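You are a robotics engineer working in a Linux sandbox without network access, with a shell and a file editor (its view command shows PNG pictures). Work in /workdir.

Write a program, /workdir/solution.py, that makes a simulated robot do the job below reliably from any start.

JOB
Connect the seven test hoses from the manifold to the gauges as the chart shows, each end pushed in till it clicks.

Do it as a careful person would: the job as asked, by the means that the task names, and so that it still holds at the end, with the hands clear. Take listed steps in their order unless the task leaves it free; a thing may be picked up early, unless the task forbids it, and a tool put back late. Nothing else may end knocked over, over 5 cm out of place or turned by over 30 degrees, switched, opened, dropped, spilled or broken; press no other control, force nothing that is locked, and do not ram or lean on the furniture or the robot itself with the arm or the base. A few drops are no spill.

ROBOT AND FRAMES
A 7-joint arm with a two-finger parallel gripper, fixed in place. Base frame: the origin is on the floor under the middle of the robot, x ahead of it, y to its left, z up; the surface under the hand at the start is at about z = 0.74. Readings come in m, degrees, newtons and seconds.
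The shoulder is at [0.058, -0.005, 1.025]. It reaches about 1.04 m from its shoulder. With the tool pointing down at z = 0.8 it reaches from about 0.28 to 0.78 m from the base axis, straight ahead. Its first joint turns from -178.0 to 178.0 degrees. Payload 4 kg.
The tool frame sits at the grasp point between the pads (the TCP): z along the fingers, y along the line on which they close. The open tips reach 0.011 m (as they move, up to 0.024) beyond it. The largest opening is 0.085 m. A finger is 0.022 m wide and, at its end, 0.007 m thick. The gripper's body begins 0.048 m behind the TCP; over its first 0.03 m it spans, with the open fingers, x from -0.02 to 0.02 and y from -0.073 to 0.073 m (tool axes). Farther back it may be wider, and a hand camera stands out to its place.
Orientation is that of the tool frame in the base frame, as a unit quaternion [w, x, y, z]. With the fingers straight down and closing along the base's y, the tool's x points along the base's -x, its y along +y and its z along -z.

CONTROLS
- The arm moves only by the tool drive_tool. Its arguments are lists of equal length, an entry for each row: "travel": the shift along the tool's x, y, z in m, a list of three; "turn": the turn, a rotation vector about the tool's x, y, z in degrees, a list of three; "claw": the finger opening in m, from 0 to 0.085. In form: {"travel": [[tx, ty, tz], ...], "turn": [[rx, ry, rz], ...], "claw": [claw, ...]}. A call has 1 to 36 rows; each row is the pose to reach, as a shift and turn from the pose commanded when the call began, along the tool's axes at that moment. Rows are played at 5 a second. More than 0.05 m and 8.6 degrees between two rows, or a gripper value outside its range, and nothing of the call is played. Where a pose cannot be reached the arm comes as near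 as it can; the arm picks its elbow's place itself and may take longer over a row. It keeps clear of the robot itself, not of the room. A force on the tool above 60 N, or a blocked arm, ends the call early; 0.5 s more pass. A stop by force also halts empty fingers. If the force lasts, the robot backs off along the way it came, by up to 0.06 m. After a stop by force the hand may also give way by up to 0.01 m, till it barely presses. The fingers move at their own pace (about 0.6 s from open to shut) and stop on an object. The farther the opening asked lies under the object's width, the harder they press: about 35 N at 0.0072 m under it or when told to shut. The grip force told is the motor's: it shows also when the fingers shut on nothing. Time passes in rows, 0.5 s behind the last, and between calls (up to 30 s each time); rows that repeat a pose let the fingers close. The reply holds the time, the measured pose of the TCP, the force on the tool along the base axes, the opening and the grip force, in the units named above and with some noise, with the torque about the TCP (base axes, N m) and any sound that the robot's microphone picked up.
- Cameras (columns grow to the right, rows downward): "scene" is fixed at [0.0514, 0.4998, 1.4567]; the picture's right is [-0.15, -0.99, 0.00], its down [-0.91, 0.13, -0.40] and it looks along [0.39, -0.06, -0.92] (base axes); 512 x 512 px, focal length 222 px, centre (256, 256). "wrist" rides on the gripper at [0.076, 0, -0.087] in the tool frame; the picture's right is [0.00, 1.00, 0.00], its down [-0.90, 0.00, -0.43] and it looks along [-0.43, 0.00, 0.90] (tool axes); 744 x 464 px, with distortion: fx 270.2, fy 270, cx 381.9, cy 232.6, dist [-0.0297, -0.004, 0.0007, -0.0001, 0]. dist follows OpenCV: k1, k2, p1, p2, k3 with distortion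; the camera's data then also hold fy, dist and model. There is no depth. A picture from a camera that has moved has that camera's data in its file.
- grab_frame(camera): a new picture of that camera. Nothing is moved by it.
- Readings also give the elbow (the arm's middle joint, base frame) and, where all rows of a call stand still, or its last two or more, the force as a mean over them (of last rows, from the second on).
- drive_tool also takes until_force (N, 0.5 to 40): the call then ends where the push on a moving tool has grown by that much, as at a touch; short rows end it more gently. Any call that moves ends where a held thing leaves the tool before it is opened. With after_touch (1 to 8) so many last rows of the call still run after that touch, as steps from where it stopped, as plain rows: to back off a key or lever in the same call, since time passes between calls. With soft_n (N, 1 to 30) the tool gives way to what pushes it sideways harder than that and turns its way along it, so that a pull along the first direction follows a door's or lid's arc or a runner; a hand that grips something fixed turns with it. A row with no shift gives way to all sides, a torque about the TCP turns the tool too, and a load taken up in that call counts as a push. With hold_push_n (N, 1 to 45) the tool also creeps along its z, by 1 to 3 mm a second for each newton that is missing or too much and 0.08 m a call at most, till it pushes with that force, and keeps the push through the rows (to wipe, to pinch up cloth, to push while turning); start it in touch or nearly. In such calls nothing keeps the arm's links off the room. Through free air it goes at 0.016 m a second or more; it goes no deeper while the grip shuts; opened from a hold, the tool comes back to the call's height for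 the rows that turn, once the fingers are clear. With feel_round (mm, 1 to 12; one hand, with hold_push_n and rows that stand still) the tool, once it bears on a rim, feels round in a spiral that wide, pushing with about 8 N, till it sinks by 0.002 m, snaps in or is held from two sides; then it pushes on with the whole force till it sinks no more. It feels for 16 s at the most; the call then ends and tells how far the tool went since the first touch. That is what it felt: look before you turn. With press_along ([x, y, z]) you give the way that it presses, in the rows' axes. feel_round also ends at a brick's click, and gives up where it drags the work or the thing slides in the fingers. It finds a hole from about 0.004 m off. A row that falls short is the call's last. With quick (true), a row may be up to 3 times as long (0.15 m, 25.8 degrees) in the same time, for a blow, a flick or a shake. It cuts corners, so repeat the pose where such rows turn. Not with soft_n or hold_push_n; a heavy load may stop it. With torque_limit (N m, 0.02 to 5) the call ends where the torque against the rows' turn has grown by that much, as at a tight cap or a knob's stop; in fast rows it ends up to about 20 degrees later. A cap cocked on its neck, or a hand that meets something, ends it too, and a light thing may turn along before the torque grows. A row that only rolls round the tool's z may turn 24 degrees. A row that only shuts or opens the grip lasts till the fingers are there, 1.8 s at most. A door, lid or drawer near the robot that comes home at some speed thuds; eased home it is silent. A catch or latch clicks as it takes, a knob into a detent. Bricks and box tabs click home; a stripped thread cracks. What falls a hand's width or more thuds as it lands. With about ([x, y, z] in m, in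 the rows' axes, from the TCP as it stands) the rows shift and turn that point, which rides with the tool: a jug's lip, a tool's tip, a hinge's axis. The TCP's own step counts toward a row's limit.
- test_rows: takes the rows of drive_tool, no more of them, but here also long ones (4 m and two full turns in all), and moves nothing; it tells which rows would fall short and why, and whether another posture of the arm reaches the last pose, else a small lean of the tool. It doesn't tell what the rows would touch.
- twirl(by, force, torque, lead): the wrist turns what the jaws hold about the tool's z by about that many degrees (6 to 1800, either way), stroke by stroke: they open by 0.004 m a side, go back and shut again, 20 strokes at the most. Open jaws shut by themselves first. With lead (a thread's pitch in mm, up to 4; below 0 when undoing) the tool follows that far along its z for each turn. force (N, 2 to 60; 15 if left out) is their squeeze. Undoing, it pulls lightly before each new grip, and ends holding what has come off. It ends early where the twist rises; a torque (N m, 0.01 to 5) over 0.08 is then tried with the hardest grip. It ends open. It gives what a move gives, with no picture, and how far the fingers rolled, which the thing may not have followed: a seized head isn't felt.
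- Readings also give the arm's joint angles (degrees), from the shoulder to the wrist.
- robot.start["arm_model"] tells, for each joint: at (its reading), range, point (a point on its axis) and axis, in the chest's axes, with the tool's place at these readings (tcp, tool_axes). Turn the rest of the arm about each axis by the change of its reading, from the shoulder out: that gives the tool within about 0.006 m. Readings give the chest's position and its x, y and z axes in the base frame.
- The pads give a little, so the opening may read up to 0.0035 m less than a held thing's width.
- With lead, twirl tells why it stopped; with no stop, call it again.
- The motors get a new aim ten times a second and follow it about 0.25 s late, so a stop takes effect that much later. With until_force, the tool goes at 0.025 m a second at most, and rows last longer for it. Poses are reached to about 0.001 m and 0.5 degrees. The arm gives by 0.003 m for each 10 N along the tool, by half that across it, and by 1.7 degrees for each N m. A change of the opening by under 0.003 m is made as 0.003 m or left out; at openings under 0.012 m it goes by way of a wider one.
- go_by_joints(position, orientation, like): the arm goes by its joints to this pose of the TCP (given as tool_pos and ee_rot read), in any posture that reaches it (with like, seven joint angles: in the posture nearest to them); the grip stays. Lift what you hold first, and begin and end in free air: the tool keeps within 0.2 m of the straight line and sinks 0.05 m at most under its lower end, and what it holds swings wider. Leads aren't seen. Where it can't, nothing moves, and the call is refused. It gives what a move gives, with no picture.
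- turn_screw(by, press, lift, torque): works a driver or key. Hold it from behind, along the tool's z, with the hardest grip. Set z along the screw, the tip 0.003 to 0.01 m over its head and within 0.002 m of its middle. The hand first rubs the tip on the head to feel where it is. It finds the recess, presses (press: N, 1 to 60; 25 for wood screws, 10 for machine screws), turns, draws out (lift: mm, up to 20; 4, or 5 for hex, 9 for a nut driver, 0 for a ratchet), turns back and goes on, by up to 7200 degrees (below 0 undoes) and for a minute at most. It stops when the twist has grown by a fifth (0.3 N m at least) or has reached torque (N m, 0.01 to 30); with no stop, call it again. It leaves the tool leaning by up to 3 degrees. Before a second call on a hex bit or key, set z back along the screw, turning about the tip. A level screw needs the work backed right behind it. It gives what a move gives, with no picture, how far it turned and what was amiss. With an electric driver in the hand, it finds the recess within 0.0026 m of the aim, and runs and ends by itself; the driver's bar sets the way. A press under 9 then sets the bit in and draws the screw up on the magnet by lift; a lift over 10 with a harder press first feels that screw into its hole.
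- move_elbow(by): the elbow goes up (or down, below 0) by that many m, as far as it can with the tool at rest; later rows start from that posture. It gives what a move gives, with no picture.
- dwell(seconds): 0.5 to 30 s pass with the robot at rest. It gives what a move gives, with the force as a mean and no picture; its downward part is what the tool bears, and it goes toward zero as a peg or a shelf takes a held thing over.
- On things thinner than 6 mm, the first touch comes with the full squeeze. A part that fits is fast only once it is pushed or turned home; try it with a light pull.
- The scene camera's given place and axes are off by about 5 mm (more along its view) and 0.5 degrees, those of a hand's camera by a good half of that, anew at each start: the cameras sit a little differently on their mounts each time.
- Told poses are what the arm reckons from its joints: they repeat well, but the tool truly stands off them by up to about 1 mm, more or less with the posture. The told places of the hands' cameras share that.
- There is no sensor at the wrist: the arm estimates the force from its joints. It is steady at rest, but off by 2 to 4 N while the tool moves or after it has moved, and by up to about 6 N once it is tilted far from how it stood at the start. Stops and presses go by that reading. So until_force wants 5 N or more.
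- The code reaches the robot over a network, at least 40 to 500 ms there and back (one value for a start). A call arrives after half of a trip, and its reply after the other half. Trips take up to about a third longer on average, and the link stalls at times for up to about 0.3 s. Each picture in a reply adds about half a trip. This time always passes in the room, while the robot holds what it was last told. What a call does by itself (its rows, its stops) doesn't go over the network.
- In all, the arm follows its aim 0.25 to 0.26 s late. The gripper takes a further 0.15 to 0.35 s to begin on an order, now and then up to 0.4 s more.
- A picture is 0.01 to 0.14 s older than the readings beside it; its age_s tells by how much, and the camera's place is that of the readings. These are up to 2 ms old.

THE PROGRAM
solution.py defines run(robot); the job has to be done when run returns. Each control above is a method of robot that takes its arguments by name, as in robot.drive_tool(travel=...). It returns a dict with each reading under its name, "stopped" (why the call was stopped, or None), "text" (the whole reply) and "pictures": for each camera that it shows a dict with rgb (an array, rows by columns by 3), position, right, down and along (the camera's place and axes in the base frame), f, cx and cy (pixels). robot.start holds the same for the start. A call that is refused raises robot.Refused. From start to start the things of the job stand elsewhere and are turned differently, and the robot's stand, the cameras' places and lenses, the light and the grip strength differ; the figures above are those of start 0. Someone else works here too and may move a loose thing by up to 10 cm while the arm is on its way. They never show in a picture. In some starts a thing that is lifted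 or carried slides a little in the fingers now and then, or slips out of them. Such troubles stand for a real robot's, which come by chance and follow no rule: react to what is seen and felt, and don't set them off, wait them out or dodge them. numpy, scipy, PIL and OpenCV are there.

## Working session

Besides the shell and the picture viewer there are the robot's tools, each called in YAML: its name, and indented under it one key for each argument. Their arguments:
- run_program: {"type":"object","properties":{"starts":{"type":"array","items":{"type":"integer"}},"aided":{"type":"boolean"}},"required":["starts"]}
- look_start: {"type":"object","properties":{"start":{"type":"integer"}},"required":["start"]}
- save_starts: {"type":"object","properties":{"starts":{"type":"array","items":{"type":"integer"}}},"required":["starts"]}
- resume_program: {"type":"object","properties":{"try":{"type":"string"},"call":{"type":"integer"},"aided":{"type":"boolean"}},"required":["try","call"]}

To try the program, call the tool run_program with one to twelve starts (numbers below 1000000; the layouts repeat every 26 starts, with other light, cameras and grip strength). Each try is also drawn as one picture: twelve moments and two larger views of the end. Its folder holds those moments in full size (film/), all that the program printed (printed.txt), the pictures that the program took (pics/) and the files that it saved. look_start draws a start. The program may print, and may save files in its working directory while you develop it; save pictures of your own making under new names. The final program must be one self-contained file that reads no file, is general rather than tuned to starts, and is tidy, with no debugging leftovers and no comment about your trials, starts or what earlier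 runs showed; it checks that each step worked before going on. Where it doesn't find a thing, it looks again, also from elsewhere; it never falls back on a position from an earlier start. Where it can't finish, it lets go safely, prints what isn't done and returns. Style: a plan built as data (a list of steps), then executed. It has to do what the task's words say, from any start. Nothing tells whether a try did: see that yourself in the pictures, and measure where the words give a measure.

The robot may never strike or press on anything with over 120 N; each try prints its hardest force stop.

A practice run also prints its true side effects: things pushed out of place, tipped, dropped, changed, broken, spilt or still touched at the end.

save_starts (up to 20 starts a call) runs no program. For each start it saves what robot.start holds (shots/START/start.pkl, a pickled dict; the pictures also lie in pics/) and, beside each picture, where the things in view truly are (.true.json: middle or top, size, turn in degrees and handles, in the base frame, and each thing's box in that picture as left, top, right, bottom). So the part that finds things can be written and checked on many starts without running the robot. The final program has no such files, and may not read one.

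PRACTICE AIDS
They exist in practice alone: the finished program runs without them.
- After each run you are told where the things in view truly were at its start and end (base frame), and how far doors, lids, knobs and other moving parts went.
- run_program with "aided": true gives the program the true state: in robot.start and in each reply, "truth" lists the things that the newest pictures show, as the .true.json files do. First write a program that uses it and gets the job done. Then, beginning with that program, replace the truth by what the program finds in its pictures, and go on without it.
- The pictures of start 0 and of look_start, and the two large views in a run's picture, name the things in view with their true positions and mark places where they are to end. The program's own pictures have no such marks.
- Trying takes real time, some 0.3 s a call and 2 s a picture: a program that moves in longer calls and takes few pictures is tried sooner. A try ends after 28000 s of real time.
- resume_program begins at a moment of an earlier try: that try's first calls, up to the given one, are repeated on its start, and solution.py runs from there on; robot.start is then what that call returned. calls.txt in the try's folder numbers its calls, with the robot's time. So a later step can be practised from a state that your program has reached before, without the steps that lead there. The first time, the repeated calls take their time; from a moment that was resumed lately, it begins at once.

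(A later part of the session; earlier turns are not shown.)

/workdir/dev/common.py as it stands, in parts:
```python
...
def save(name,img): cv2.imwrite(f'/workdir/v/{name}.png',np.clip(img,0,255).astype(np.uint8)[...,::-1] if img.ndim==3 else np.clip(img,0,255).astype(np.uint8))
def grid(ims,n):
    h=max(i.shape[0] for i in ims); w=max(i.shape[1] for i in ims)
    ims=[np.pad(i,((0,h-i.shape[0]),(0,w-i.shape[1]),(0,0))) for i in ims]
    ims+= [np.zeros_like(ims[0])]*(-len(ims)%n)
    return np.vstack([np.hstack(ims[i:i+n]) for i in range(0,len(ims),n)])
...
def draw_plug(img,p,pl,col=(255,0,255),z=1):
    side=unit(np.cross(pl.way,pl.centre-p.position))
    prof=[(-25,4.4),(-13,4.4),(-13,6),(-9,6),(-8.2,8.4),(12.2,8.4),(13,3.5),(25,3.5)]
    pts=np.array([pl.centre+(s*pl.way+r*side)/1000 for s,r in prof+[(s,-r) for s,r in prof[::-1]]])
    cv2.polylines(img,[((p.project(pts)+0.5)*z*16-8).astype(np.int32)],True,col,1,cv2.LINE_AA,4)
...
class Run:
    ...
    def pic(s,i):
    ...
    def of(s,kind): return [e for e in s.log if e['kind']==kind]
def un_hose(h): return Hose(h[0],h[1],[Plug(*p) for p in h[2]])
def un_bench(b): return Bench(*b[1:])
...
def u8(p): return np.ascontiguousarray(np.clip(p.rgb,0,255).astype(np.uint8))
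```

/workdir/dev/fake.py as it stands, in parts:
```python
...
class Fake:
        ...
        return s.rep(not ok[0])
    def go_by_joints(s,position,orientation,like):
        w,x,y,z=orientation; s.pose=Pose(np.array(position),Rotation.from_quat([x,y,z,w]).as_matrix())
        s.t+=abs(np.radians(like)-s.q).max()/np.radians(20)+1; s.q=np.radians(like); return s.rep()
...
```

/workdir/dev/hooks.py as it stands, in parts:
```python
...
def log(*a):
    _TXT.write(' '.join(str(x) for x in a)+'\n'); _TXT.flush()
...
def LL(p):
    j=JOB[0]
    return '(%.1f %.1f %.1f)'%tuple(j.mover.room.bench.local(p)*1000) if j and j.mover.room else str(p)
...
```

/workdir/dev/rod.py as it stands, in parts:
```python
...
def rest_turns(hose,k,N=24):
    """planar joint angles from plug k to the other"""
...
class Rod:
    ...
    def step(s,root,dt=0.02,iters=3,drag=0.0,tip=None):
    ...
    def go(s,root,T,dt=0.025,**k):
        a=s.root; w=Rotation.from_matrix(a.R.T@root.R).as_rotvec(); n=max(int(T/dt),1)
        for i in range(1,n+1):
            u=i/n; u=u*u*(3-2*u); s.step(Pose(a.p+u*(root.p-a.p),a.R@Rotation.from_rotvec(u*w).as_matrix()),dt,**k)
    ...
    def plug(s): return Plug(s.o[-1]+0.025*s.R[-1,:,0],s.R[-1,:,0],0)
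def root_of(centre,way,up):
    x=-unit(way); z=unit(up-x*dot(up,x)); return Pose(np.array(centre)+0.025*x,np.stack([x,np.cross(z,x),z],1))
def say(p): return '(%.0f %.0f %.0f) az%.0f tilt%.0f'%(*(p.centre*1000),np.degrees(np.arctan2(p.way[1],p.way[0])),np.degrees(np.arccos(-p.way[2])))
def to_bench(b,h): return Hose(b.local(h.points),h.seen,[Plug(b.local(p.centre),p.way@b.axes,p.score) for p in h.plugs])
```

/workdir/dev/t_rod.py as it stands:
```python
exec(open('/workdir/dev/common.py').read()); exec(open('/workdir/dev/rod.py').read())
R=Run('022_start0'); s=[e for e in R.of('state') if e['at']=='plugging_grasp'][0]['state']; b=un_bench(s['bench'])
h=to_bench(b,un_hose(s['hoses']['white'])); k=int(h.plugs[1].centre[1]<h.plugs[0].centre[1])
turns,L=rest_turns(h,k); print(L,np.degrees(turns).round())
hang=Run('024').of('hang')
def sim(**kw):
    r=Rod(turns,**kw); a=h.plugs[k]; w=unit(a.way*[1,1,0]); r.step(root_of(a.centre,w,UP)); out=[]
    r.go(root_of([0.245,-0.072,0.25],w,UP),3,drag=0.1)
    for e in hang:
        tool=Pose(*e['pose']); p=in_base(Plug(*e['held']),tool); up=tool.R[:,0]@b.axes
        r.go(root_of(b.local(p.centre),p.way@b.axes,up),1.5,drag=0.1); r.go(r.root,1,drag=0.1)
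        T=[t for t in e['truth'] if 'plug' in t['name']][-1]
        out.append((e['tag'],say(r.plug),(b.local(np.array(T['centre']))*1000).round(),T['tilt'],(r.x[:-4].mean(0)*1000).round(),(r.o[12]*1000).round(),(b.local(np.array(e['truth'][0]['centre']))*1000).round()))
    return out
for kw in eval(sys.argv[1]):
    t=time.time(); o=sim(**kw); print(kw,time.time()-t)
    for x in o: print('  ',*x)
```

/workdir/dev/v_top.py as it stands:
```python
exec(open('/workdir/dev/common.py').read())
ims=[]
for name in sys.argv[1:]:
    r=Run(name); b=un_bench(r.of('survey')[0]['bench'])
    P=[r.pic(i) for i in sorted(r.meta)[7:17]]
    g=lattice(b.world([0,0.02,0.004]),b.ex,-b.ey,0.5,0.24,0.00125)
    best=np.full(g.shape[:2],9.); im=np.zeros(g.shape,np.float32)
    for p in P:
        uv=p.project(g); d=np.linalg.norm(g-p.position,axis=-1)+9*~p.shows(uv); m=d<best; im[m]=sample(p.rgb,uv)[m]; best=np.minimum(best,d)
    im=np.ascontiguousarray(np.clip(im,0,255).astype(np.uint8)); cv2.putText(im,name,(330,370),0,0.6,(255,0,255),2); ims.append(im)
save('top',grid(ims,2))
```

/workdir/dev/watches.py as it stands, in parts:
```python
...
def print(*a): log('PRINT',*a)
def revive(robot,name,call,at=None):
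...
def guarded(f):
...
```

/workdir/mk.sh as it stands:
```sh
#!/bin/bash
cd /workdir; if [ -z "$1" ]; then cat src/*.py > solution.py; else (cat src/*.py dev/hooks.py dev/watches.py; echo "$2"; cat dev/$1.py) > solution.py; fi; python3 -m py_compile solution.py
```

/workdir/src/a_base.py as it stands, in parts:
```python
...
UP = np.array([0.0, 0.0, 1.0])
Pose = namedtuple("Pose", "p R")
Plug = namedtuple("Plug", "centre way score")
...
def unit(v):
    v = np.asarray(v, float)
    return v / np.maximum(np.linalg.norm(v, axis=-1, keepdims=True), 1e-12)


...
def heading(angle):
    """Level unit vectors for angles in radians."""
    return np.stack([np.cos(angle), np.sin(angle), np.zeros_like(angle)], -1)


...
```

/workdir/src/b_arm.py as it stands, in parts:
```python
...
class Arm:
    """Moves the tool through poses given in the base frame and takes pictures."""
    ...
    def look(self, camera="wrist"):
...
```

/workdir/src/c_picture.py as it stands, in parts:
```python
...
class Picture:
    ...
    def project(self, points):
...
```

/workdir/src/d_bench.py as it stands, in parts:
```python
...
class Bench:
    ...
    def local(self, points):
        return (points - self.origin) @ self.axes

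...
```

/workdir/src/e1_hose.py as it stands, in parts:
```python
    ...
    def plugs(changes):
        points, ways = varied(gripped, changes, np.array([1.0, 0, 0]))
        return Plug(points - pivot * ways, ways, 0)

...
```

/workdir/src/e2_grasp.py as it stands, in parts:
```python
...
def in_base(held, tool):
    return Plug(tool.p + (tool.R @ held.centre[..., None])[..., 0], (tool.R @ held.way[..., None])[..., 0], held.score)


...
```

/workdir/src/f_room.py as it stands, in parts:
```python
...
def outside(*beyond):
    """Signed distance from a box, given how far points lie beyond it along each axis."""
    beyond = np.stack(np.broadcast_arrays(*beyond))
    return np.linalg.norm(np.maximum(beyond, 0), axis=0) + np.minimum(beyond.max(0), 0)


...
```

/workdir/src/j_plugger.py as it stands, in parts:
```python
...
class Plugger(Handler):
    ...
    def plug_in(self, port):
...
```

```bash
cd /workdir && cat >> dev/t_rod.py <<'EOF'
def air(v,verbose=False):
    ell,L,rho,gj=v
    r=Rod(turns,ell=ell,L=L,rho=rho,gj=gj); a=h.plugs[k]; w=unit(a.way*[1,1,0]); r.step(root_of([0.245,-0.072,1.33],w,UP)); res=[]
    r.go(r.root,2,drag=0.15)
    for e in hang[:5]:
        tool=Pose(*e['pose']); p=in_base(Plug(*e['held']),tool); up=tool.R[:,0]@b.axes
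        r.go(root_of(b.local(p.centre)+UP,p.way@b.axes,up),1,drag=0.15); r.go(r.root,1.5,drag=0.15)
        T=[t for t in e['truth'] if 'plug' in t['name']][-1]
        res+=[*(r.plug.centre-UP-b.local(np.array(T['centre'])))*1000]
        if verbose: print(say(r.plug),T['tilt'],np.round(res[-3:]),((r.x[:-4].mean(0)-UP-b.local(np.array(e['truth'][0]['centre'])))*1000).round())
    return np.array(res)
if len(sys.argv)>2:
  for rho in (0.3,1.0):
    f=optimize.least_squares(lambda v:air([v[0],v[1],rho,v[2]]),[0.035,0.33,0.77],diff_step=0.02,x_scale=[0.01,0.01,0.5],max_nfev=6); print(rho,f.x,f.cost); air([f.x[0],f.x[1],rho,f.x[2]],True)
EOF
export OMP_NUM_THREADS=1 OPENBLAS_NUM_THREADS=1; python3 dev/t_rod.py "[]" 1
```

```text
0.3295356728543759 [-3. -0. -0. -0. -0.  0.  0.  2.  5.  8. 22. 42. 38. 33. 17. 10.  8.  4.  1. -1. -1. -1. -1. -1.  2.]
0.3 [0.0374 0.3208 0.8124] 199.75137002732424
(310 -51 1028) az120 tilt1 4 [-7. -4. -2.] [ -7.   0. -12.]
(309 -52 1040) az124 tilt1 3 [-8. -4. -4.] [ -4.   0. -13.]
(301 -54 1051) az125 tilt1 3 [-1. -5. -4.] [  2.   1. -13.]
(292 -56 1057) az131 tilt1 4 [ 6. -1.  2.] [ 8.  4. -7.]
(279 -55 1060) az144 tilt1 3 [9. 4. 7.] [13. 11. -3.]
1.0 [0.0442 0.322  0.5366] 326.9565985200565
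(304 -48 1027) az135 tilt2 4 [-13.  -1.  -3.] [ -7.   2. -13.]
(302 -49 1040) az142 tilt2 3 [-14.  -2.  -4.] [ -4.   3. -14.]
(294 -51 1051) az146 tilt2 3 [-9. -2. -4.] [  2.   4. -14.]
(284 -53 1057) az155 tilt2 4 [-2.  2.  2.] [ 7.  9. -8.]
(268 -49 1060) az178 tilt2 3 [-2. 10.  7.] [ 9. 23. -4.]
```

```bash
cd /workdir && cat >> dev/rod.py <<'EOF'
def solid(p):
    x,y,z=np.moveaxis(p,-1,0); ends=abs(x)-0.162
    return np.min([np.where(y>-0.165,z,np.hypot(y+0.165,np.maximum(z,0))+np.minimum(z,0)*0),outside(ends,abs(y+0.002)-0.027,z-0.042),outside(ends,abs(y-0.1775)-0.0775,z-0.042)],0)
def solid(p):
    x,y,z=np.moveaxis(p,-1,0); ends=abs(x)-0.162
    return np.min([outside(-0.165-y,z),outside(ends,abs(y+0.002)-0.027,z-0.042),outside(ends,abs(y-0.1775)-0.0775,z-0.042)],0)
EOF
cat > dev/t_replay.py <<'EOF'
exec(open('/workdir/dev/common.py').read()); exec(open('/workdir/dev/rod.py').read())
def replay(name,n,**kw):
    R=Run(name); e=R.of('pick')[n]; s=[x for x in R.of('state') if x['at']=='pick'][n]['state']; b=un_bench(s['bench']); c=e['args'][0]
    s2=[x for x in R.of('state') if x['call']==e['call']][0]['state']; held=Plug(*s2['held'])
    h=to_bench(b,un_hose(s['hoses'][c])); hd=b.local(e['args'][1][1][0]); k=int(np.argmin([np.linalg.norm(p.centre-hd) for p in h.plugs]))
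    turns,L=rest_turns(h,k); r=Rod(turns,L=0.322,solid=solid,**kw); a=h.plugs[k]; r.step(root_of(a.centre,unit(a.way*[1,1,0]),UP))
    end=[x for x in R.of('seat') if x['call']>e['call']][0]['call']; t=None; out=[]
    for m in R.of('move'):
        if e['call']<=m['call']<=end:
            tool=Pose(*m['pose']); p=in_base(held,tool); T=min(m['time']-t,3) if t else 1; t=m['time']
            if m['n']=='go_by_joints' or len(out)<9:
                r.go(root_of(b.local(p.centre),p.way@b.axes,tool.R[:,0]@b.axes),max(T-0.7,0.3)); r.go(r.root,0.7); out.append(say(r.plug))
    r.go(root_of(b.local(p.centre)*[1,1,0]+0.055*UP,-UP,tool.R[:,0]@b.axes),2); r.go(r.root,1)
    return out,say(r.plug),np.sign(turns.sum())
for name,n,tr in (('022_start0',0,'280 -10 az23 t84'),('022_start15',0,'284 55 az35 t90'),('022_start14',0,'167 -198 -39'),('022_start20',0,'173 -196 -51'),('022_start0',2,'259 -86 az-74 t68')):
    print(name,n,'true',tr)
    for kw in eval(sys.argv[1]):
        o,f,sg=replay(name,n,**kw); print('   ',kw,sg,f,' <-',o[2:7] if len(sys.argv)>2 else '')
EOF
export OMP_NUM_THREADS=1 OPENBLAS_NUM_THREADS=1; python3 dev/t_replay.py "[dict(ell=0.037,rho=0.3,mu=m) for m in (0.3,0.6,1.0)]" 1
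```

```text
022_start0 0 true 280 -10 az23 t84
    {'ell': 0.037, 'rho': 0.3, 'mu': 0.3} 1.0 (247 -2 9) az-27 tilt74  <- ['(291 -89 60) az168 tilt9', '(384 0 41) az180 tilt2', '(366 -6 22) az-22 tilt26', '(296 -14 15) az-7 tilt58', '(248 -4 12) az-22 tilt66']
    {'ell': 0.037, 'rho': 0.3, 'mu': 0.6} 1.0 (301 -12 9) az13 tilt74  <- ['(284 -91 60) az172 tilt10', '(382 -0 41) az-178 tilt2', '(372 -4 22) az-17 tilt28', '(341 -12 14) az6 tilt60', '(301 -11 10) az3 tilt72']
    {'ell': 0.037, 'rho': 0.3, 'mu': 1.0} 1.0 (316 -10 9) az11 tilt76  <- ['(281 -92 60) az173 tilt11', '(381 -0 41) az-176 tilt2', '(374 -3 22) az-16 tilt28', '(358 -11 13) az11 tilt62', '(316 -9 10) az1 tilt72']
022_start15 0 true 284 55 az35 t90
    {'ell': 0.037, 'rho': 0.3, 'mu': 0.3} 1.0 (238 -19 9) az-35 tilt74  <- ['(308 11 81) az-4 tilt1', '(403 -70 43) az152 tilt3', '(392 -59 21) az-41 tilt36', '(273 -32 11) az-27 tilt68', '(238 -20 11) az-31 tilt68']
    {'ell': 0.037, 'rho': 0.3, 'mu': 0.6} 1.0 (291 -45 9) az8 tilt74  <- ['(313 16 82) az24 tilt2', '(402 -71 42) az157 tilt3', '(396 -59 20) az-39 tilt36', '(338 -50 11) az-19 tilt68', '(291 -44 10) az-4 tilt71']
    {'ell': 0.037, 'rho': 0.3, 'mu': 1.0} 1.0 (315 -51 9) az2 tilt77  <- ['(316 19 83) az31 tilt3', '(401 -72 42) az160 tilt3', '(396 -59 20) az-38 tilt37', '(366 -58 12) az-13 tilt66', '(316 -50 10) az-7 tilt72']
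022_start14 0 true 167 -198 -39
    {'ell': 0.037, 'rho': 0.3, 'mu': 0.3} -1.0 (267 -23 10) az-23 tilt73  <- ['(308 40 70) az27 tilt3', '(383 -27 35) az171 tilt7', '(415 -26 21) az-4 tilt36', '(336 -34 13) az-2 tilt63', '(267 -24 11) az-16 tilt70']
    {'ell': 0.037, 'rho': 0.3, 'mu': 0.6} -1.0 (296 -24 9) az-15 tilt74  <- ['(304 37 69) az22 tilt2', '(384 -23 36) az165 tilt7', '(409 -27 21) az-6 tilt33', '(357 -33 13) az3 tilt64', '(296 -25 10) az-11 tilt72']
    {'ell': 0.037, 'rho': 0.3, 'mu': 1.0} -1.0 (312 -25 9) az-14 tilt75  <- ['(301 35 68) az15 tilt2', '(386 -20 36) az161 tilt7', '(407 -29 21) az-7 tilt32', '(369 -34 13) az4 tilt64', '(312 -26 10) az-8 tilt72']
022_start20 0 true 173 -196 -51
    {'ell': 0.037, 'rho': 0.3, 'mu': 0.3} -1.0 (279 -52 9) az-29 tilt74  <- ['(310 -24 68) az-137 tilt6', '(415 -86 33) az42 tilt1', '(395 -81 21) az-52 tilt33', '(322 -62 11) az-27 tilt69', '(278 -54 10) az-21 tilt71']
    {'ell': 0.037, 'rho': 0.3, 'mu': 0.6} -1.0 (300 -59 9) az-25 tilt74  <- ['(298 -28 69) az-144 tilt8', '(418 -85 34) az28 tilt2', '(395 -79 21) az-52 tilt33', '(356 -74 11) az-19 tilt69', '(300 -60 10) az-17 tilt72']
    {'ell': 0.037, 'rho': 0.3, 'mu': 1.0} -1.0 (312 -63 9) az-23 tilt76  <- ['(290 -31 69) az-147 tilt10', '(420 -85 34) az24 tilt2', '(395 -78 21) az-51 tilt32', '(371 -79 11) az-15 tilt68', '(312 -64 10) az-16 tilt72']
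022_start0 2 true 259 -86 az-74 t68
    {'ell': 0.037, 'rho': 0.3, 'mu': 0.3} -1.0 (348 -61 9) az2 tilt74  <- ['(357 43 72) az-7 tilt4', '(495 -63 44) az137 tilt1', '(476 -63 23) az-1 tilt23', '(385 -65 14) az-11 tilt58', '(352 -53 11) az-24 tilt67']
    {'ell': 0.037, 'rho': 0.3, 'mu': 0.6} -1.0 (377 -57 9) az-4 tilt74  <- ['(357 41 72) az-9 tilt5', '(499 -62 45) az92 tilt1', '(475 -64 23) az-2 tilt23', '(422 -66 14) az-2 tilt61', '(379 -55 10) az-16 tilt70']
    {'ell': 0.037, 'rho': 0.3, 'mu': 1.0} -1.0 (394 -56 9) az-8 tilt74  <- ['(357 41 71) az-10 tilt5', '(501 -62 45) az66 tilt1', '(475 -64 23) az-2 tilt23', '(441 -67 13) az2 tilt62', '(394 -56 10) az-14 tilt71']
```

```bash
cd /workdir && cat > dev/x5.py <<'EOF'
def run(robot):
    def go():
        j,s=revive(robot,'022_start14',43,'bring')
        j.arm.look('scene')
        note=Arm._note
        def n2(self,reply):
            note(self,reply)
            log('   free',[(t['name'][6:9],LL(np.array(t['centre'])),t.get('tilt')) for t in self.robot.truth if t['name'].startswith('white')])
        Arm._note=n2
        sw=Arm.swing
        def s2(self,*a): sw(self,*a); self.look('scene')
        Arm.swing=s2
        j.hand.plug_in(4); j.arm.look('scene')
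    guarded(go)
EOF
./mk.sh x5
```

```text
(no output)
```

resume_program:
  try: "022_start14"
  call: 43
  aided: true

```text
start 14: the program ran to its end; ended at 157 s after 46 calls; force stops 0; side effects: none; picture: runs/025_start14/film.png
truly, at the start (base frame, m): red test hose middle [0.612, 0.074, 0.743]; red hose plug middle [0.548, 0.162, 0.747], turned 119.0 degrees; red hose plug middle [0.585, 0.177, 0.747], turned 119.0 degrees; blue test hose middle [0.092, 0.524, 0.743]; blue hose plug middle [0.158, 0.439, 0.747], turned 139.0 degrees; blue hose plug middle [0.184, 0.469, 0.747], turned 146.0 degrees; yellow test hose middle [0.81, 0.201, 0.743]; yellow hose plug middle [0.717, 0.255, 0.747], turned 143.0 degrees; yellow hose plug middle [0.743, 0.285, 0.747], turned 139.0 degrees; green test hose middle [0.257, 0.693, 0.743]; green hose plug middle [0.289, 0.589, 0.747], turned 121.0 degrees; green hose plug middle [0.324, 0.608, 0.747], turned 116.0 degrees; white test hose middle [0.592, -0.019, 0.743]; white hose plug middle [0.508, 0.047, 0.747], turned 129.0 degrees; white hose plug middle [0.537, 0.074, 0.747], turned 128.0 degrees; orange test hose middle [0.172, 0.482, 0.745]
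truly, at the end (base frame, m): red test hose middle [0.61, 0.073, 0.743]; red hose plug middle [0.548, 0.162, 0.747], turned 100.0 degrees; red hose plug middle [0.585, 0.177, 0.747], turned 91.0 degrees; blue test hose middle [0.092, 0.524, 0.743]; yellow test hose middle [0.81, 0.201, 0.743]; yellow hose plug middle [0.717, 0.255, 0.747], turned 143.0 degrees; yellow hose plug middle [0.743, 0.285, 0.747], turned 139.0 degrees; green test hose middle [0.257, 0.693, 0.743]; white test hose middle [0.52, 0.282, 0.799]; white hose plug middle [0.572, 0.153, 0.748], turned -167.0 degrees; white hose plug middle [0.428, 0.308, 0.795], turned -45.0 degrees; orange test hose middle [0.172, 0.482, 0.745]; black test hose middle [0.7, 0.198, 0.743]; black hose plug middle [0.622, 0.272, 0.747], turned 132.0 degrees; black hose plug middle [0.654, 0.296, 0.747], turned 123.0 degrees; hose chart middle [0.69, 0.614, 0.913], turned -58.0 degrees
seated 1 t 156.8 calls 89
```

```bash
cd /workdir; grep -v PIC runs/025*/log.txt | sed 's/q \[.*\] (/(/; s/F \[.*//' | cut -c1-150 | awk '/free/{printf "%s\n",$0; next}{printf "%s ",$0}' | head -40
```

```text
45 go_by 107.2 0 (306.4 -71.5 217.5)     free [('tes', '(381.1 -95.0 112.0)', None), ('hos', '(283.6 -134.8 13.0)', 67)]
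47 go_by 109.0 0 (283.3 -71.6 365.6)     free [('tes', '(346.4 -39.2 230.0)', None), ('hos', '(342.1 -42.0 47.0)', 7)]
49 go_by 112.0 0 (338.0 -68.9 332.8)     free [('tes', '(420.0 -82.9 223.0)', None), ('hos', '(438.4 -121.1 46.0)', 7), ('hos', '(345.0 -77.4 311.0)', 30)]
51 go_by 113.9 0 (245.5 -55.6 229.4)     free [('tes', '(360.5 -43.4 180.0)', None), ('hos', '(382.5 -68.1 25.0)', 0), ('hos', '(256.6 -68.3 211.0)', 26)]
53 go_by 116.2 0 (108.0 -60.4 170.6)     free [('tes', '(224.7 -30.9 117.0)', None), ('hos', '(358.4 -58.3 13.0)', 66), ('hos', '(120.8 -71.4 153.0)', 16)]
55 go_by 117.9 0 (27.2 4.0 132.8)     free [('tes', '(139.8 42.5 108.0)', None), ('hos', '(255.1 -11.8 13.0)', 66), ('hos', '(44.4 0.6 116.0)', 1)]
< 56 bring 0.3s lean 170 trail (375.0 -85.0 0.0) 57 drive 119.3 3 (27.5 3.8 95.0)     free [('tes', '(134.8 50.3 80.0)', None), ('hos', '(254.4 -9.7 11.0)', 76), ('hos', '(45.1 1.3 78.0)', 1)]
< 58 fit_held 0.2s [-3.3  0.3 24.5] pitch 40.5 yaw 0.3 0.77 from [-3.5 -0.9 23.7] pitch 39.8 yaw -0.2 0.76 T(45.1 1.3 78.0) tilt 1 M(46.1 0.3 78.1) 59 drive 120.6 2 (26.4 3.4 89.2)     free [('tes', '(130.6 51.7 69.0)', None), ('hos', '(255.8 -5.4 10.0)', 82), ('hos', '(43.7 -0.1 73.0)', 1)]
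< 60 fit_held 0.3s [-3.5  0.4 24.8] pitch 41.7 yaw 0.1 0.73 from [-3.3  0.3 24.5] pitch 40.5 yaw 0.3 0.77 T(43.7 -0.1 73.0) tilt 1 M(45.4 -0.3 72.2) 61 drive 122.0 2 (25.2 3.9 86.4)     free [('tes', '(126.3 48.8 62.0)', None), ('hos', '(256.5 -4.7 8.0)', 87), ('hos', '(43.0 0.6 70.0)', 0)]
62 drive 123.0 2 (25.3 3.9 86.1)     free [('tes', '(126.3 48.8 62.0)', None), ('hos', '(256.5 -4.7 8.0)', 87), ('hos', '(43.0 0.6 70.0)', 0)]
63 drive 125.4 8 (25.7 3.6 80.5)     free [('tes', '(126.3 48.8 61.0)', None), ('hos', '(255.8 -5.4 8.0)', 87), ('hos', '(43.0 0.6 64.0)', 2)]
64 drive 127.0 5 (25.2 3.6 79.0)     free [('tes', '(126.3 48.8 61.0)', None), ('hos', '(255.8 -5.4 8.0)', 87), ('hos', '(43.0 0.6 63.0)', 3)]
< 64 enter 0.6s depth 4.1 T(43.0 0.6 63.0) tilt 3 65 drive 128.2 3 (25.3 3.6 79.1)     free [('tes', '(126.3 48.8 61.0)', None), ('hos', '(255.8 -5.4 8.0)', 87), ('hos', '(43.0 0.6 63.0)', 3)]
66 drive 129.6 4 (25.4 3.6 77.4)     free [('tes', '(126.3 48.8 60.0)', None), ('hos', '(255.8 -5.4 8.0)', 88), ('hos', '(43.0 0.6 62.0)', 3)]
67 drive 130.9 4 (25.4 3.4 76.4)     free [('tes', '(126.3 48.8 60.0)', None), ('hos', '(255.8 -5.4 8.0)', 87), ('hos', '(43.0 0.6 60.0)', 3)]
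68 drive 132.1 3 (25.5 3.5 76.1)     free [('tes', '(126.3 48.8 60.0)', None), ('hos', '(255.8 -5.4 8.0)', 87), ('hos', '(43.0 0.6 60.0)', 3)]
69 drive 133.3 3 (26.0 3.4 75.9)     free [('tes', '(126.3 48.8 60.0)', None), ('hos', '(255.8 -5.4 8.0)', 87), ('hos', '(43.7 -0.1 60.0)', 2)]
70 drive 134.1 1 (26.0 3.5 76.0)     free [('tes', '(126.3 48.8 60.0)', None), ('hos', '(255.8 -5.4 8.0)', 87), ('hos', '(44.4 0.6 60.0)', 2)]
< 70 push 0.0s False depth 7.2 T(44.4 0.6 60.0) tilt 2 71 drive 135.3 2 (25.7 3.6 76.0)     free [('tes', '(128.4 48.1 60.0)', None), ('hos', '(255.8 -5.4 8.0)', 88), ('hos', '(45.1 -0.1 60.0)', 2)]
72 drive 136.5 3 (37.4 1.9 97.4)     free [('tes', '(128.4 48.1 60.0)', None), ('hos', '(255.8 -5.4 8.0)', 88), ('hos', '(45.1 -0.1 60.0)', 2)]
73 drive 137.8 2 (37.0 1.9 97.7)     free [('tes', '(128.4 48.1 60.0)', None), ('hos', '(255.8 -5.4 8.0)', 88), ('hos', '(45.1 -0.1 60.0)', 2)]
74 drive 139.0 3 (37.1 2.0 97.7)     free [('tes', '(128.4 48.1 60.0)', None), ('hos', '(255.8 -5.4 8.0)', 88), ('hos', '(45.1 -0.1 60.0)', 2)]
75 drive 140.4 4 (37.0 1.9 97.7)     free [('tes', '(128.4 48.1 60.0)', None), ('hos', '(255.8 -5.4 8.0)', 88), ('hos', '(45.1 -0.1 60.0)', 2)]
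76 drive 141.8 4 (37.6 2.1 97.0)     free [('tes', '(128.4 48.1 60.0)', None), ('hos', '(255.8 -5.4 8.0)', 88), ('hos', '(45.8 0.6 60.0)', 3)]
77 drive 143.2 4 (38.4 1.7 95.9)     free [('tes', '(129.1 47.4 60.0)', None), ('hos', '(256.5 -6.1 8.0)', 89), ('hos', '(45.8 0.6 60.0)', 4)]
78 drive 144.4 3 (38.9 1.3 94.2)     free [('tes', '(129.9 48.1 59.0)', None), ('hos', '(255.8 -6.8 7.0)', 90), ('hos', '(46.5 -0.1 60.0)', 5)]
79 drive 145.6 3 (38.8 1.1 94.0)     free [('tes', '(129.9 48.1 59.0)', None), ('hos', '(255.8 -6.8 7.0)', 90), ('hos', '(46.5 -0.1 59.0)', 5)]
80 drive 146.7 3 (38.7 1.3 93.9)     free [('tes', '(129.9 48.1 59.0)', None), ('hos', '(255.8 -6.8 7.0)', 90), ('hos', '(45.8 0.6 59.0)', 4)]
81 drive 147.9 3 (38.8 1.1 93.8)     free [('tes', '(129.9 48.1 59.0)', None), ('hos', '(255.8 -6.8 7.0)', 90), ('hos', '(45.8 0.6 59.0)', 4)]
82 drive 149.1 3 (38.7 1.2 93.7)     free [('tes', '(129.9 48.1 59.0)', None), ('hos', '(255.8 -6.8 7.0)', 90), ('hos', '(45.8 0.6 59.0)', 4)]
83 drive 150.3 3 (38.5 1.1 93.7)     free [('tes', '(129.9 48.1 59.0)', None), ('hos', '(255.8 -6.8 7.0)', 90), ('hos', '(45.8 0.6 59.0)', 4)]
!84 drive 151.5 3 (35.9 1.7 89.2)     free [('tes', '(127.7 47.4 58.0)', None), ('hos', '(255.8 -6.8 8.0)', 88), ('hos', '(44.4 0.6 55.0)', 0)]
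85 drive 152.4 2 (36.6 2.0 89.6)     free [('tes', '(128.4 48.1 59.0)', None), ('hos', '(255.8 -6.8 8.0)', 88), ('hos', '(44.4 0.6 55.0)', 1)]
< 85 push 0.1s True depth 15.1 T(44.4 0.6 55.0) tilt 1 86 drive 154.4 2 (36.4 2.0 89.5)     free [('tes', '(127.7 47.4 59.0)', None), ('hos', '(255.8 -6.8 8.0)', 88), ('hos', '(44.4 0.6 55.0)', 1)]
87 drive 155.7 3 (-11.9 10.4 139.2)     free [('tes', '(127.7 47.4 59.0)', None), ('hos', '(255.8 -6.8 8.0)', 88), ('hos', '(44.4 0.6 55.0)', 1)]
88 drive 156.8 1 (-11.9 10.6 139.0)     free [('tes', '(127.7 47.4 59.0)', None), ('hos', '(255.8 -6.8 8.0)', 88), ('hos', '(44.4 0.6 55.0)', 1)]
```

```bash
cd /workdir && grep -A22 "^< 133 resting" runs/022_start15/log.txt | cut -c1-330; cat > dev/v_held.py <<'EOF'
exec(open('/workdir/dev/common.py').read())
ims=[]
for a in sys.argv[1:]:
    n,c=a.split(':'); R=Run(n); e=[e for e in R.of('fit_held') if e['call']==int(c)][0]; p=R.pic(e['args'][0][0]); h=Plug(*e['result']); z=4
    uv=p.project(in_base(h,p.tool).centre).round().astype(int); im=cv2.resize(u8(p),None,fx=z,fy=z,interpolation=cv2.INTER_CUBIC); raw=im.copy(); draw_plug(im,p,in_base(h,p.tool),z=z)
    for i in (raw,im): ims.append(np.clip(255*(i[(uv[1]-70)*z:(uv[1]+60)*z,(uv[0]-32)*z:(uv[0]+32)*z]/255.)**0.7,0,255))
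save('m',grid(ims,6))
EOF
export OMP_NUM_THREADS=1; python3 dev/v_held.py 022_start0:53 022_start0:139 022_start0:187 022_start15:53 022_start15:246 022_start15:265
```

```text
< 133 resting_place 0.2s (240.0 -70.0 11.5) az180 el0 s0.66 trail (500.0 -70.0 7.5)
134 go_by 287.9 0 q [-19, 52, 0, 40, 6, 79, 113] (271.2 78.2 215.1) F [1.5, -0.7, -0.9] o 0.0172 39.4   
135 go_by 290.4 0 q [-29, 44, 0, 34, -12, 89, 142] (273.6 56.1 350.4) F [0.2, 1.4, -1.8] o 0.0172 39.6   
136 go_by 293.1 0 q [-50, 48, 0, 33, -8, 81, 145] (527.0 -70.0 314.2) F [1.4, -0.4, -1.8] o 0.0172 39.5   
137 go_by 295.6 0 q [-41, 47, 0, 51, 0, 76, 130] (439.3 -71.9 213.1) F [1.0, 0.1, -1.4] o 0.0172 40.3   
138 go_by 297.5 0 q [-32, 43, 0, 70, 0, 65, 121] (311.9 -70.2 151.5) F [2.7, -1.3, -0.6] o 0.0172 40.1   
139 go_by 299.3 0 q [-25, 45, 1, 83, 0, 50, 115] (261.6 -73.0 72.4) F [3.0, -26.3, -3.0] o 0.0172 39.9   
PRINT plug the black hose into G: the arm was stopped on its way
140 drive 300.5 2 q [-26, 43, 0, 82, 0, 54, 116] (244.8 -71.7 100.1) F [0.5, 6.1, -0.7] o 0.0172 39.9   
< 140 resting_place 0.2s (240.0 -70.0 11.5) az180 el0 s0.66 trail (500.0 -70.0 7.5)
141 go_by 302.7 0 q [-27, 37, 0, 71, -4, 72, 127] (245.5 -69.7 209.4) F [1.8, 0.1, -1.4] o 0.0172 38.9   
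142 go_by 304.7 0 q [-38, 29, -1, 63, -18, 79, 148] (277.6 -52.4 348.1) F [1.0, 0.2, -1.2] o 0.0172 40.2   
143 go_by 307.2 0 q [-55, 40, 0, 53, -23, 64, 156] (528.4 -73.7 311.6) F [-0.1, -1.2, -1.4] o 0.0172 39.7   
144 go_by 310.0 0 q [-43, 42, 0, 62, -3, 65, 145] (433.9 -74.3 214.1) F [0.4, -1.3, 0.4] o 0.0172 40.1   
145 go_by 311.9 0 q [-32, 42, 0, 72, -2, 63, 127] (312.3 -69.2 151.8) F [0.9, -1.5, -1.3] o 0.0172 40.2   
146 go_by 313.6 0 q [-25, 45, 1, 83, 0, 49, 115] (261.4 -72.5 73.1) F [3.0, -25.6, -2.3] o 0.0172 39.4   
!147 drive 316.5 2 q [-26, 45, 2, 83, 1, 49, 115] (274.8 -74.9 71.9) F [0.48, -0.96, -0.29] o 0.0304 0.0  ["out of reach, approached as far as the arm can: row 1 (row 1: the arm can't take that pose from this posture; short by 0.0 m and 3.0 degrees)"] 
148 drive 317.9 2 q [-23, 39, 1, 83, 1, 55, 111] (241.2 -70.6 131.2) F [1.1, -1.3, -0.1] o 0.0304 0.0   
< 148 recover 0.3s 
149 go_by 320.2 0 q [-31, 55, 0, 54, -3, 68, 104] (338.0 7.5 110.4) F [2.0, 0.3, -0.4] o 0.0304 0.0   
150 PIC wrist
151 go_by 322.8 0 q [-30, 66, 0, 30, -2, 86, 91] (339.8 41.8 113.1) F [0.0, 0.7, -0.7] o 0.0304 0.0   
152 PIC wrist
```

View /workdir/v/m.png

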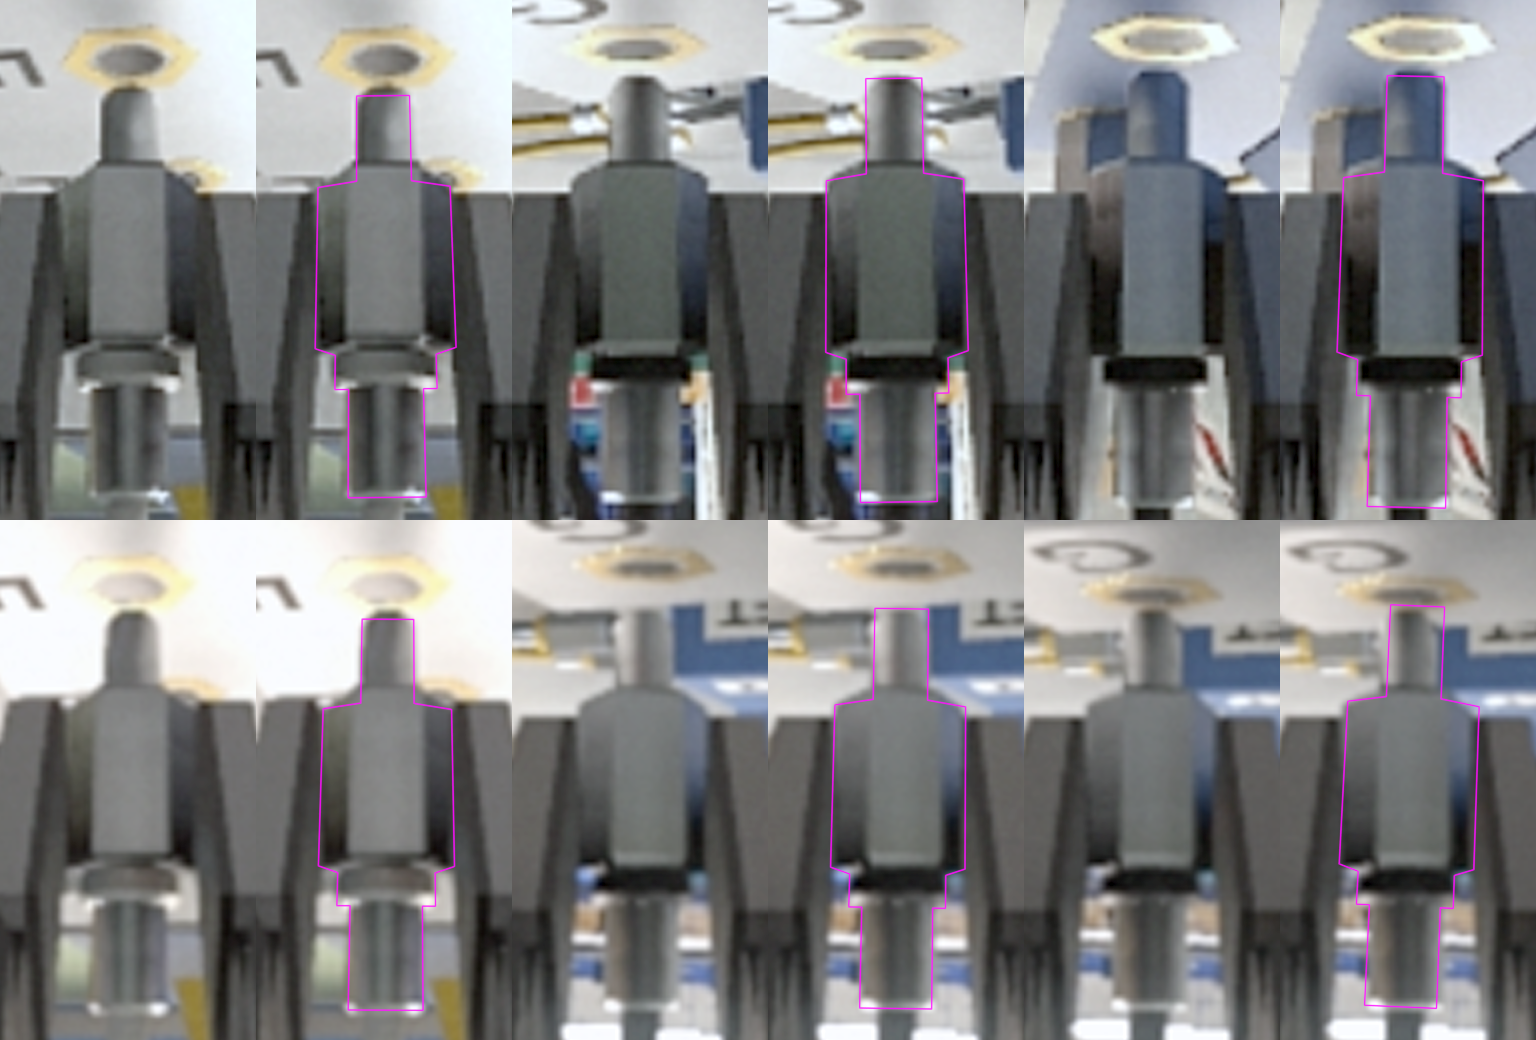

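```bash
cd /workdir
cat > dev/t_land.py <<'EOF'
exec(open('/workdir/dev/common.py').read()); exec(open('/workdir/dev/rod.py').read())
import multiprocessing as mp
R=Run('022_start0'); s=[e for e in R.of('state') if e['at']=='plugging_grasp'][0]['state']; b=un_bench(s['bench'])
h=to_bench(b,un_hose(s['hoses']['white'])); turns,L=rest_turns(h,1)
def one(a):
    delta,d,mu=a
    # touchdown along +x at distance d; -lean is at angle -delta ; U side: other leg at -side
    t=turns*np.sign(turns.sum()); r=Rod(t,L=0.322,ell=0.037,rho=0.3,mu=mu); back=heading(np.radians(-delta)); lean=-back
    at=np.array([d,0,0])-0.057*back
    r.step(root_of(at+0.42*UP,lean,UP)); r.go(r.root,1.5,drag=0.15); r.go(root_of(at+0.31*UP,-UP,lean),1.5,drag=0.15); r.go(r.root,1,drag=0.15)
    p0=r.plug; r.go(root_of(at+0.26*UP,-UP,lean),1.5); r.go(root_of([0,0,0.15],-UP,lean),2.5); r.go(root_of([0,0,0.055],-UP,lean),2); r.go(r.root,2)
    return '%4d d%.2f mu%.1f hang %s -> %s mid %s top %.0f'%(delta,d,mu,say(p0),say(r.plug),(r.o[12]*1000).round(),r.o[:,2].max()*1000),r.x
A=[(dl,d,0.7) for dl in (-90,-45,0,45,90) for d in (0.10,0.15,0.19,0.23)]
with mp.Pool(2) as pool: res=pool.map(one,A)
ims=[]
for (t,x),a in zip(res,A):
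    print(t); im=np.full((380,340,3),255,np.uint8)
    cv2.polylines(im,[np.c_[50+x[:,0]*1000,130-x[:,1]*1000].astype(np.int32)],False,(255,0,0),2); cv2.polylines(im,[np.c_[50+x[:,0]*1000,375-x[:,2]*1000].astype(np.int32)],False,(0,0,255),2)
    cv2.line(im,(50,130),(330,130),(180,180,180)); cv2.putText(im,str(a),(5,15),0,0.5,(0,0,0)); ims.append(im[::2,::2])
save('m',grid(ims,4))
EOF
export OMP_NUM_THREADS=1 OPENBLAS_NUM_THREADS=1; python3 dev/t_land.py
```

```text
 -90 d0.10 mu0.7 hang (94 6 54) az-144 tilt1 -> (72 17 9) az-33 tilt74 mid [-46. 116.  98.] top 125
 -90 d0.15 mu0.7 hang (144 6 54) az-144 tilt1 -> (122 17 9) az-35 tilt74 mid [ 25. 125. 103.] top 123
 -90 d0.19 mu0.7 hang (184 6 54) az-144 tilt1 -> (161 16 9) az-30 tilt74 mid [ 66. 112. 110.] top 125
 -90 d0.23 mu0.7 hang (224 6 54) az-144 tilt1 -> (200 13 9) az-23 tilt74 mid [103.  85. 122.] top 130
 -45 d0.10 mu0.7 hang (100 8 54) az171 tilt1 -> (80 24 9) az-36 tilt73 mid [-28. 123. 109.] top 131
 -45 d0.15 mu0.7 hang (150 8 54) az171 tilt1 -> (129 23 9) az-33 tilt74 mid [ 28. 124. 109.] top 129
 -45 d0.19 mu0.7 hang (190 8 54) az171 tilt1 -> (168 21 9) az-26 tilt74 mid [ 66. 110. 113.] top 130
 -45 d0.23 mu0.7 hang (230 8 54) az171 tilt1 -> (206 18 9) az-18 tilt74 mid [101.  85. 122.] top 134
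   0 d0.10 mu0.7 hang (106 6 54) az126 tilt1 -> (90 24 10) az-40 tilt73 mid [-11. 127. 114.] top 134
   0 d0.15 mu0.7 hang (156 6 54) az126 tilt1 -> (138 22 9) az-32 tilt73 mid [ 37. 122. 112.] top 132
   0 d0.19 mu0.7 hang (196 6 54) az126 tilt1 -> (176 19 9) az-24 tilt74 mid [ 71. 107. 115.] top 133
   0 d0.23 mu0.7 hang (236 6 54) az126 tilt1 -> (216 4 10) az22 tilt73 mid [104. -93. 109.] top 119
  45 d0.10 mu0.7 hang (108 -0 54) az81 tilt1 -> (97 19 10) az-46 tilt73 mid [  6. 129. 116.] top 133
  45 d0.15 mu0.7 hang (158 -0 54) az81 tilt1 -> (145 16 10) az-35 tilt73 mid [ 46. 120. 114.] top 132
  45 d0.19 mu0.7 hang (198 -0 54) az81 tilt1 -> (183 12 9) az-25 tilt74 mid [ 77. 104. 115.] top 133
  45 d0.23 mu0.7 hang (238 -0 54) az81 tilt1 -> (222 -2 9) az18 tilt74 mid [104. -88. 112.] top 124
  90 d0.10 mu0.7 hang (106 -6 54) az36 tilt1 -> (97 -21 10) az49 tilt73 mid [   9. -132.  118.] top 131
  90 d0.15 mu0.7 hang (156 -6 54) az36 tilt1 -> (144 -18 10) az37 tilt73 mid [  45. -124.  114.] top 130
  90 d0.19 mu0.7 hang (196 -6 54) az36 tilt1 -> (182 -14 9) az25 tilt73 mid [  74. -109.  114.] top 130
  90 d0.23 mu0.7 hang (236 -6 54) az36 tilt1 -> (221 -9 9) az15 tilt74 mid [103. -85. 117.] top 131
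```

```bash
cd /workdir && export OMP_NUM_THREADS=1; python3 dev/v_top.py 015_start2 015_start15 016_start6 016_start12 016_start18 016_start23
```

```text
(no output)
```

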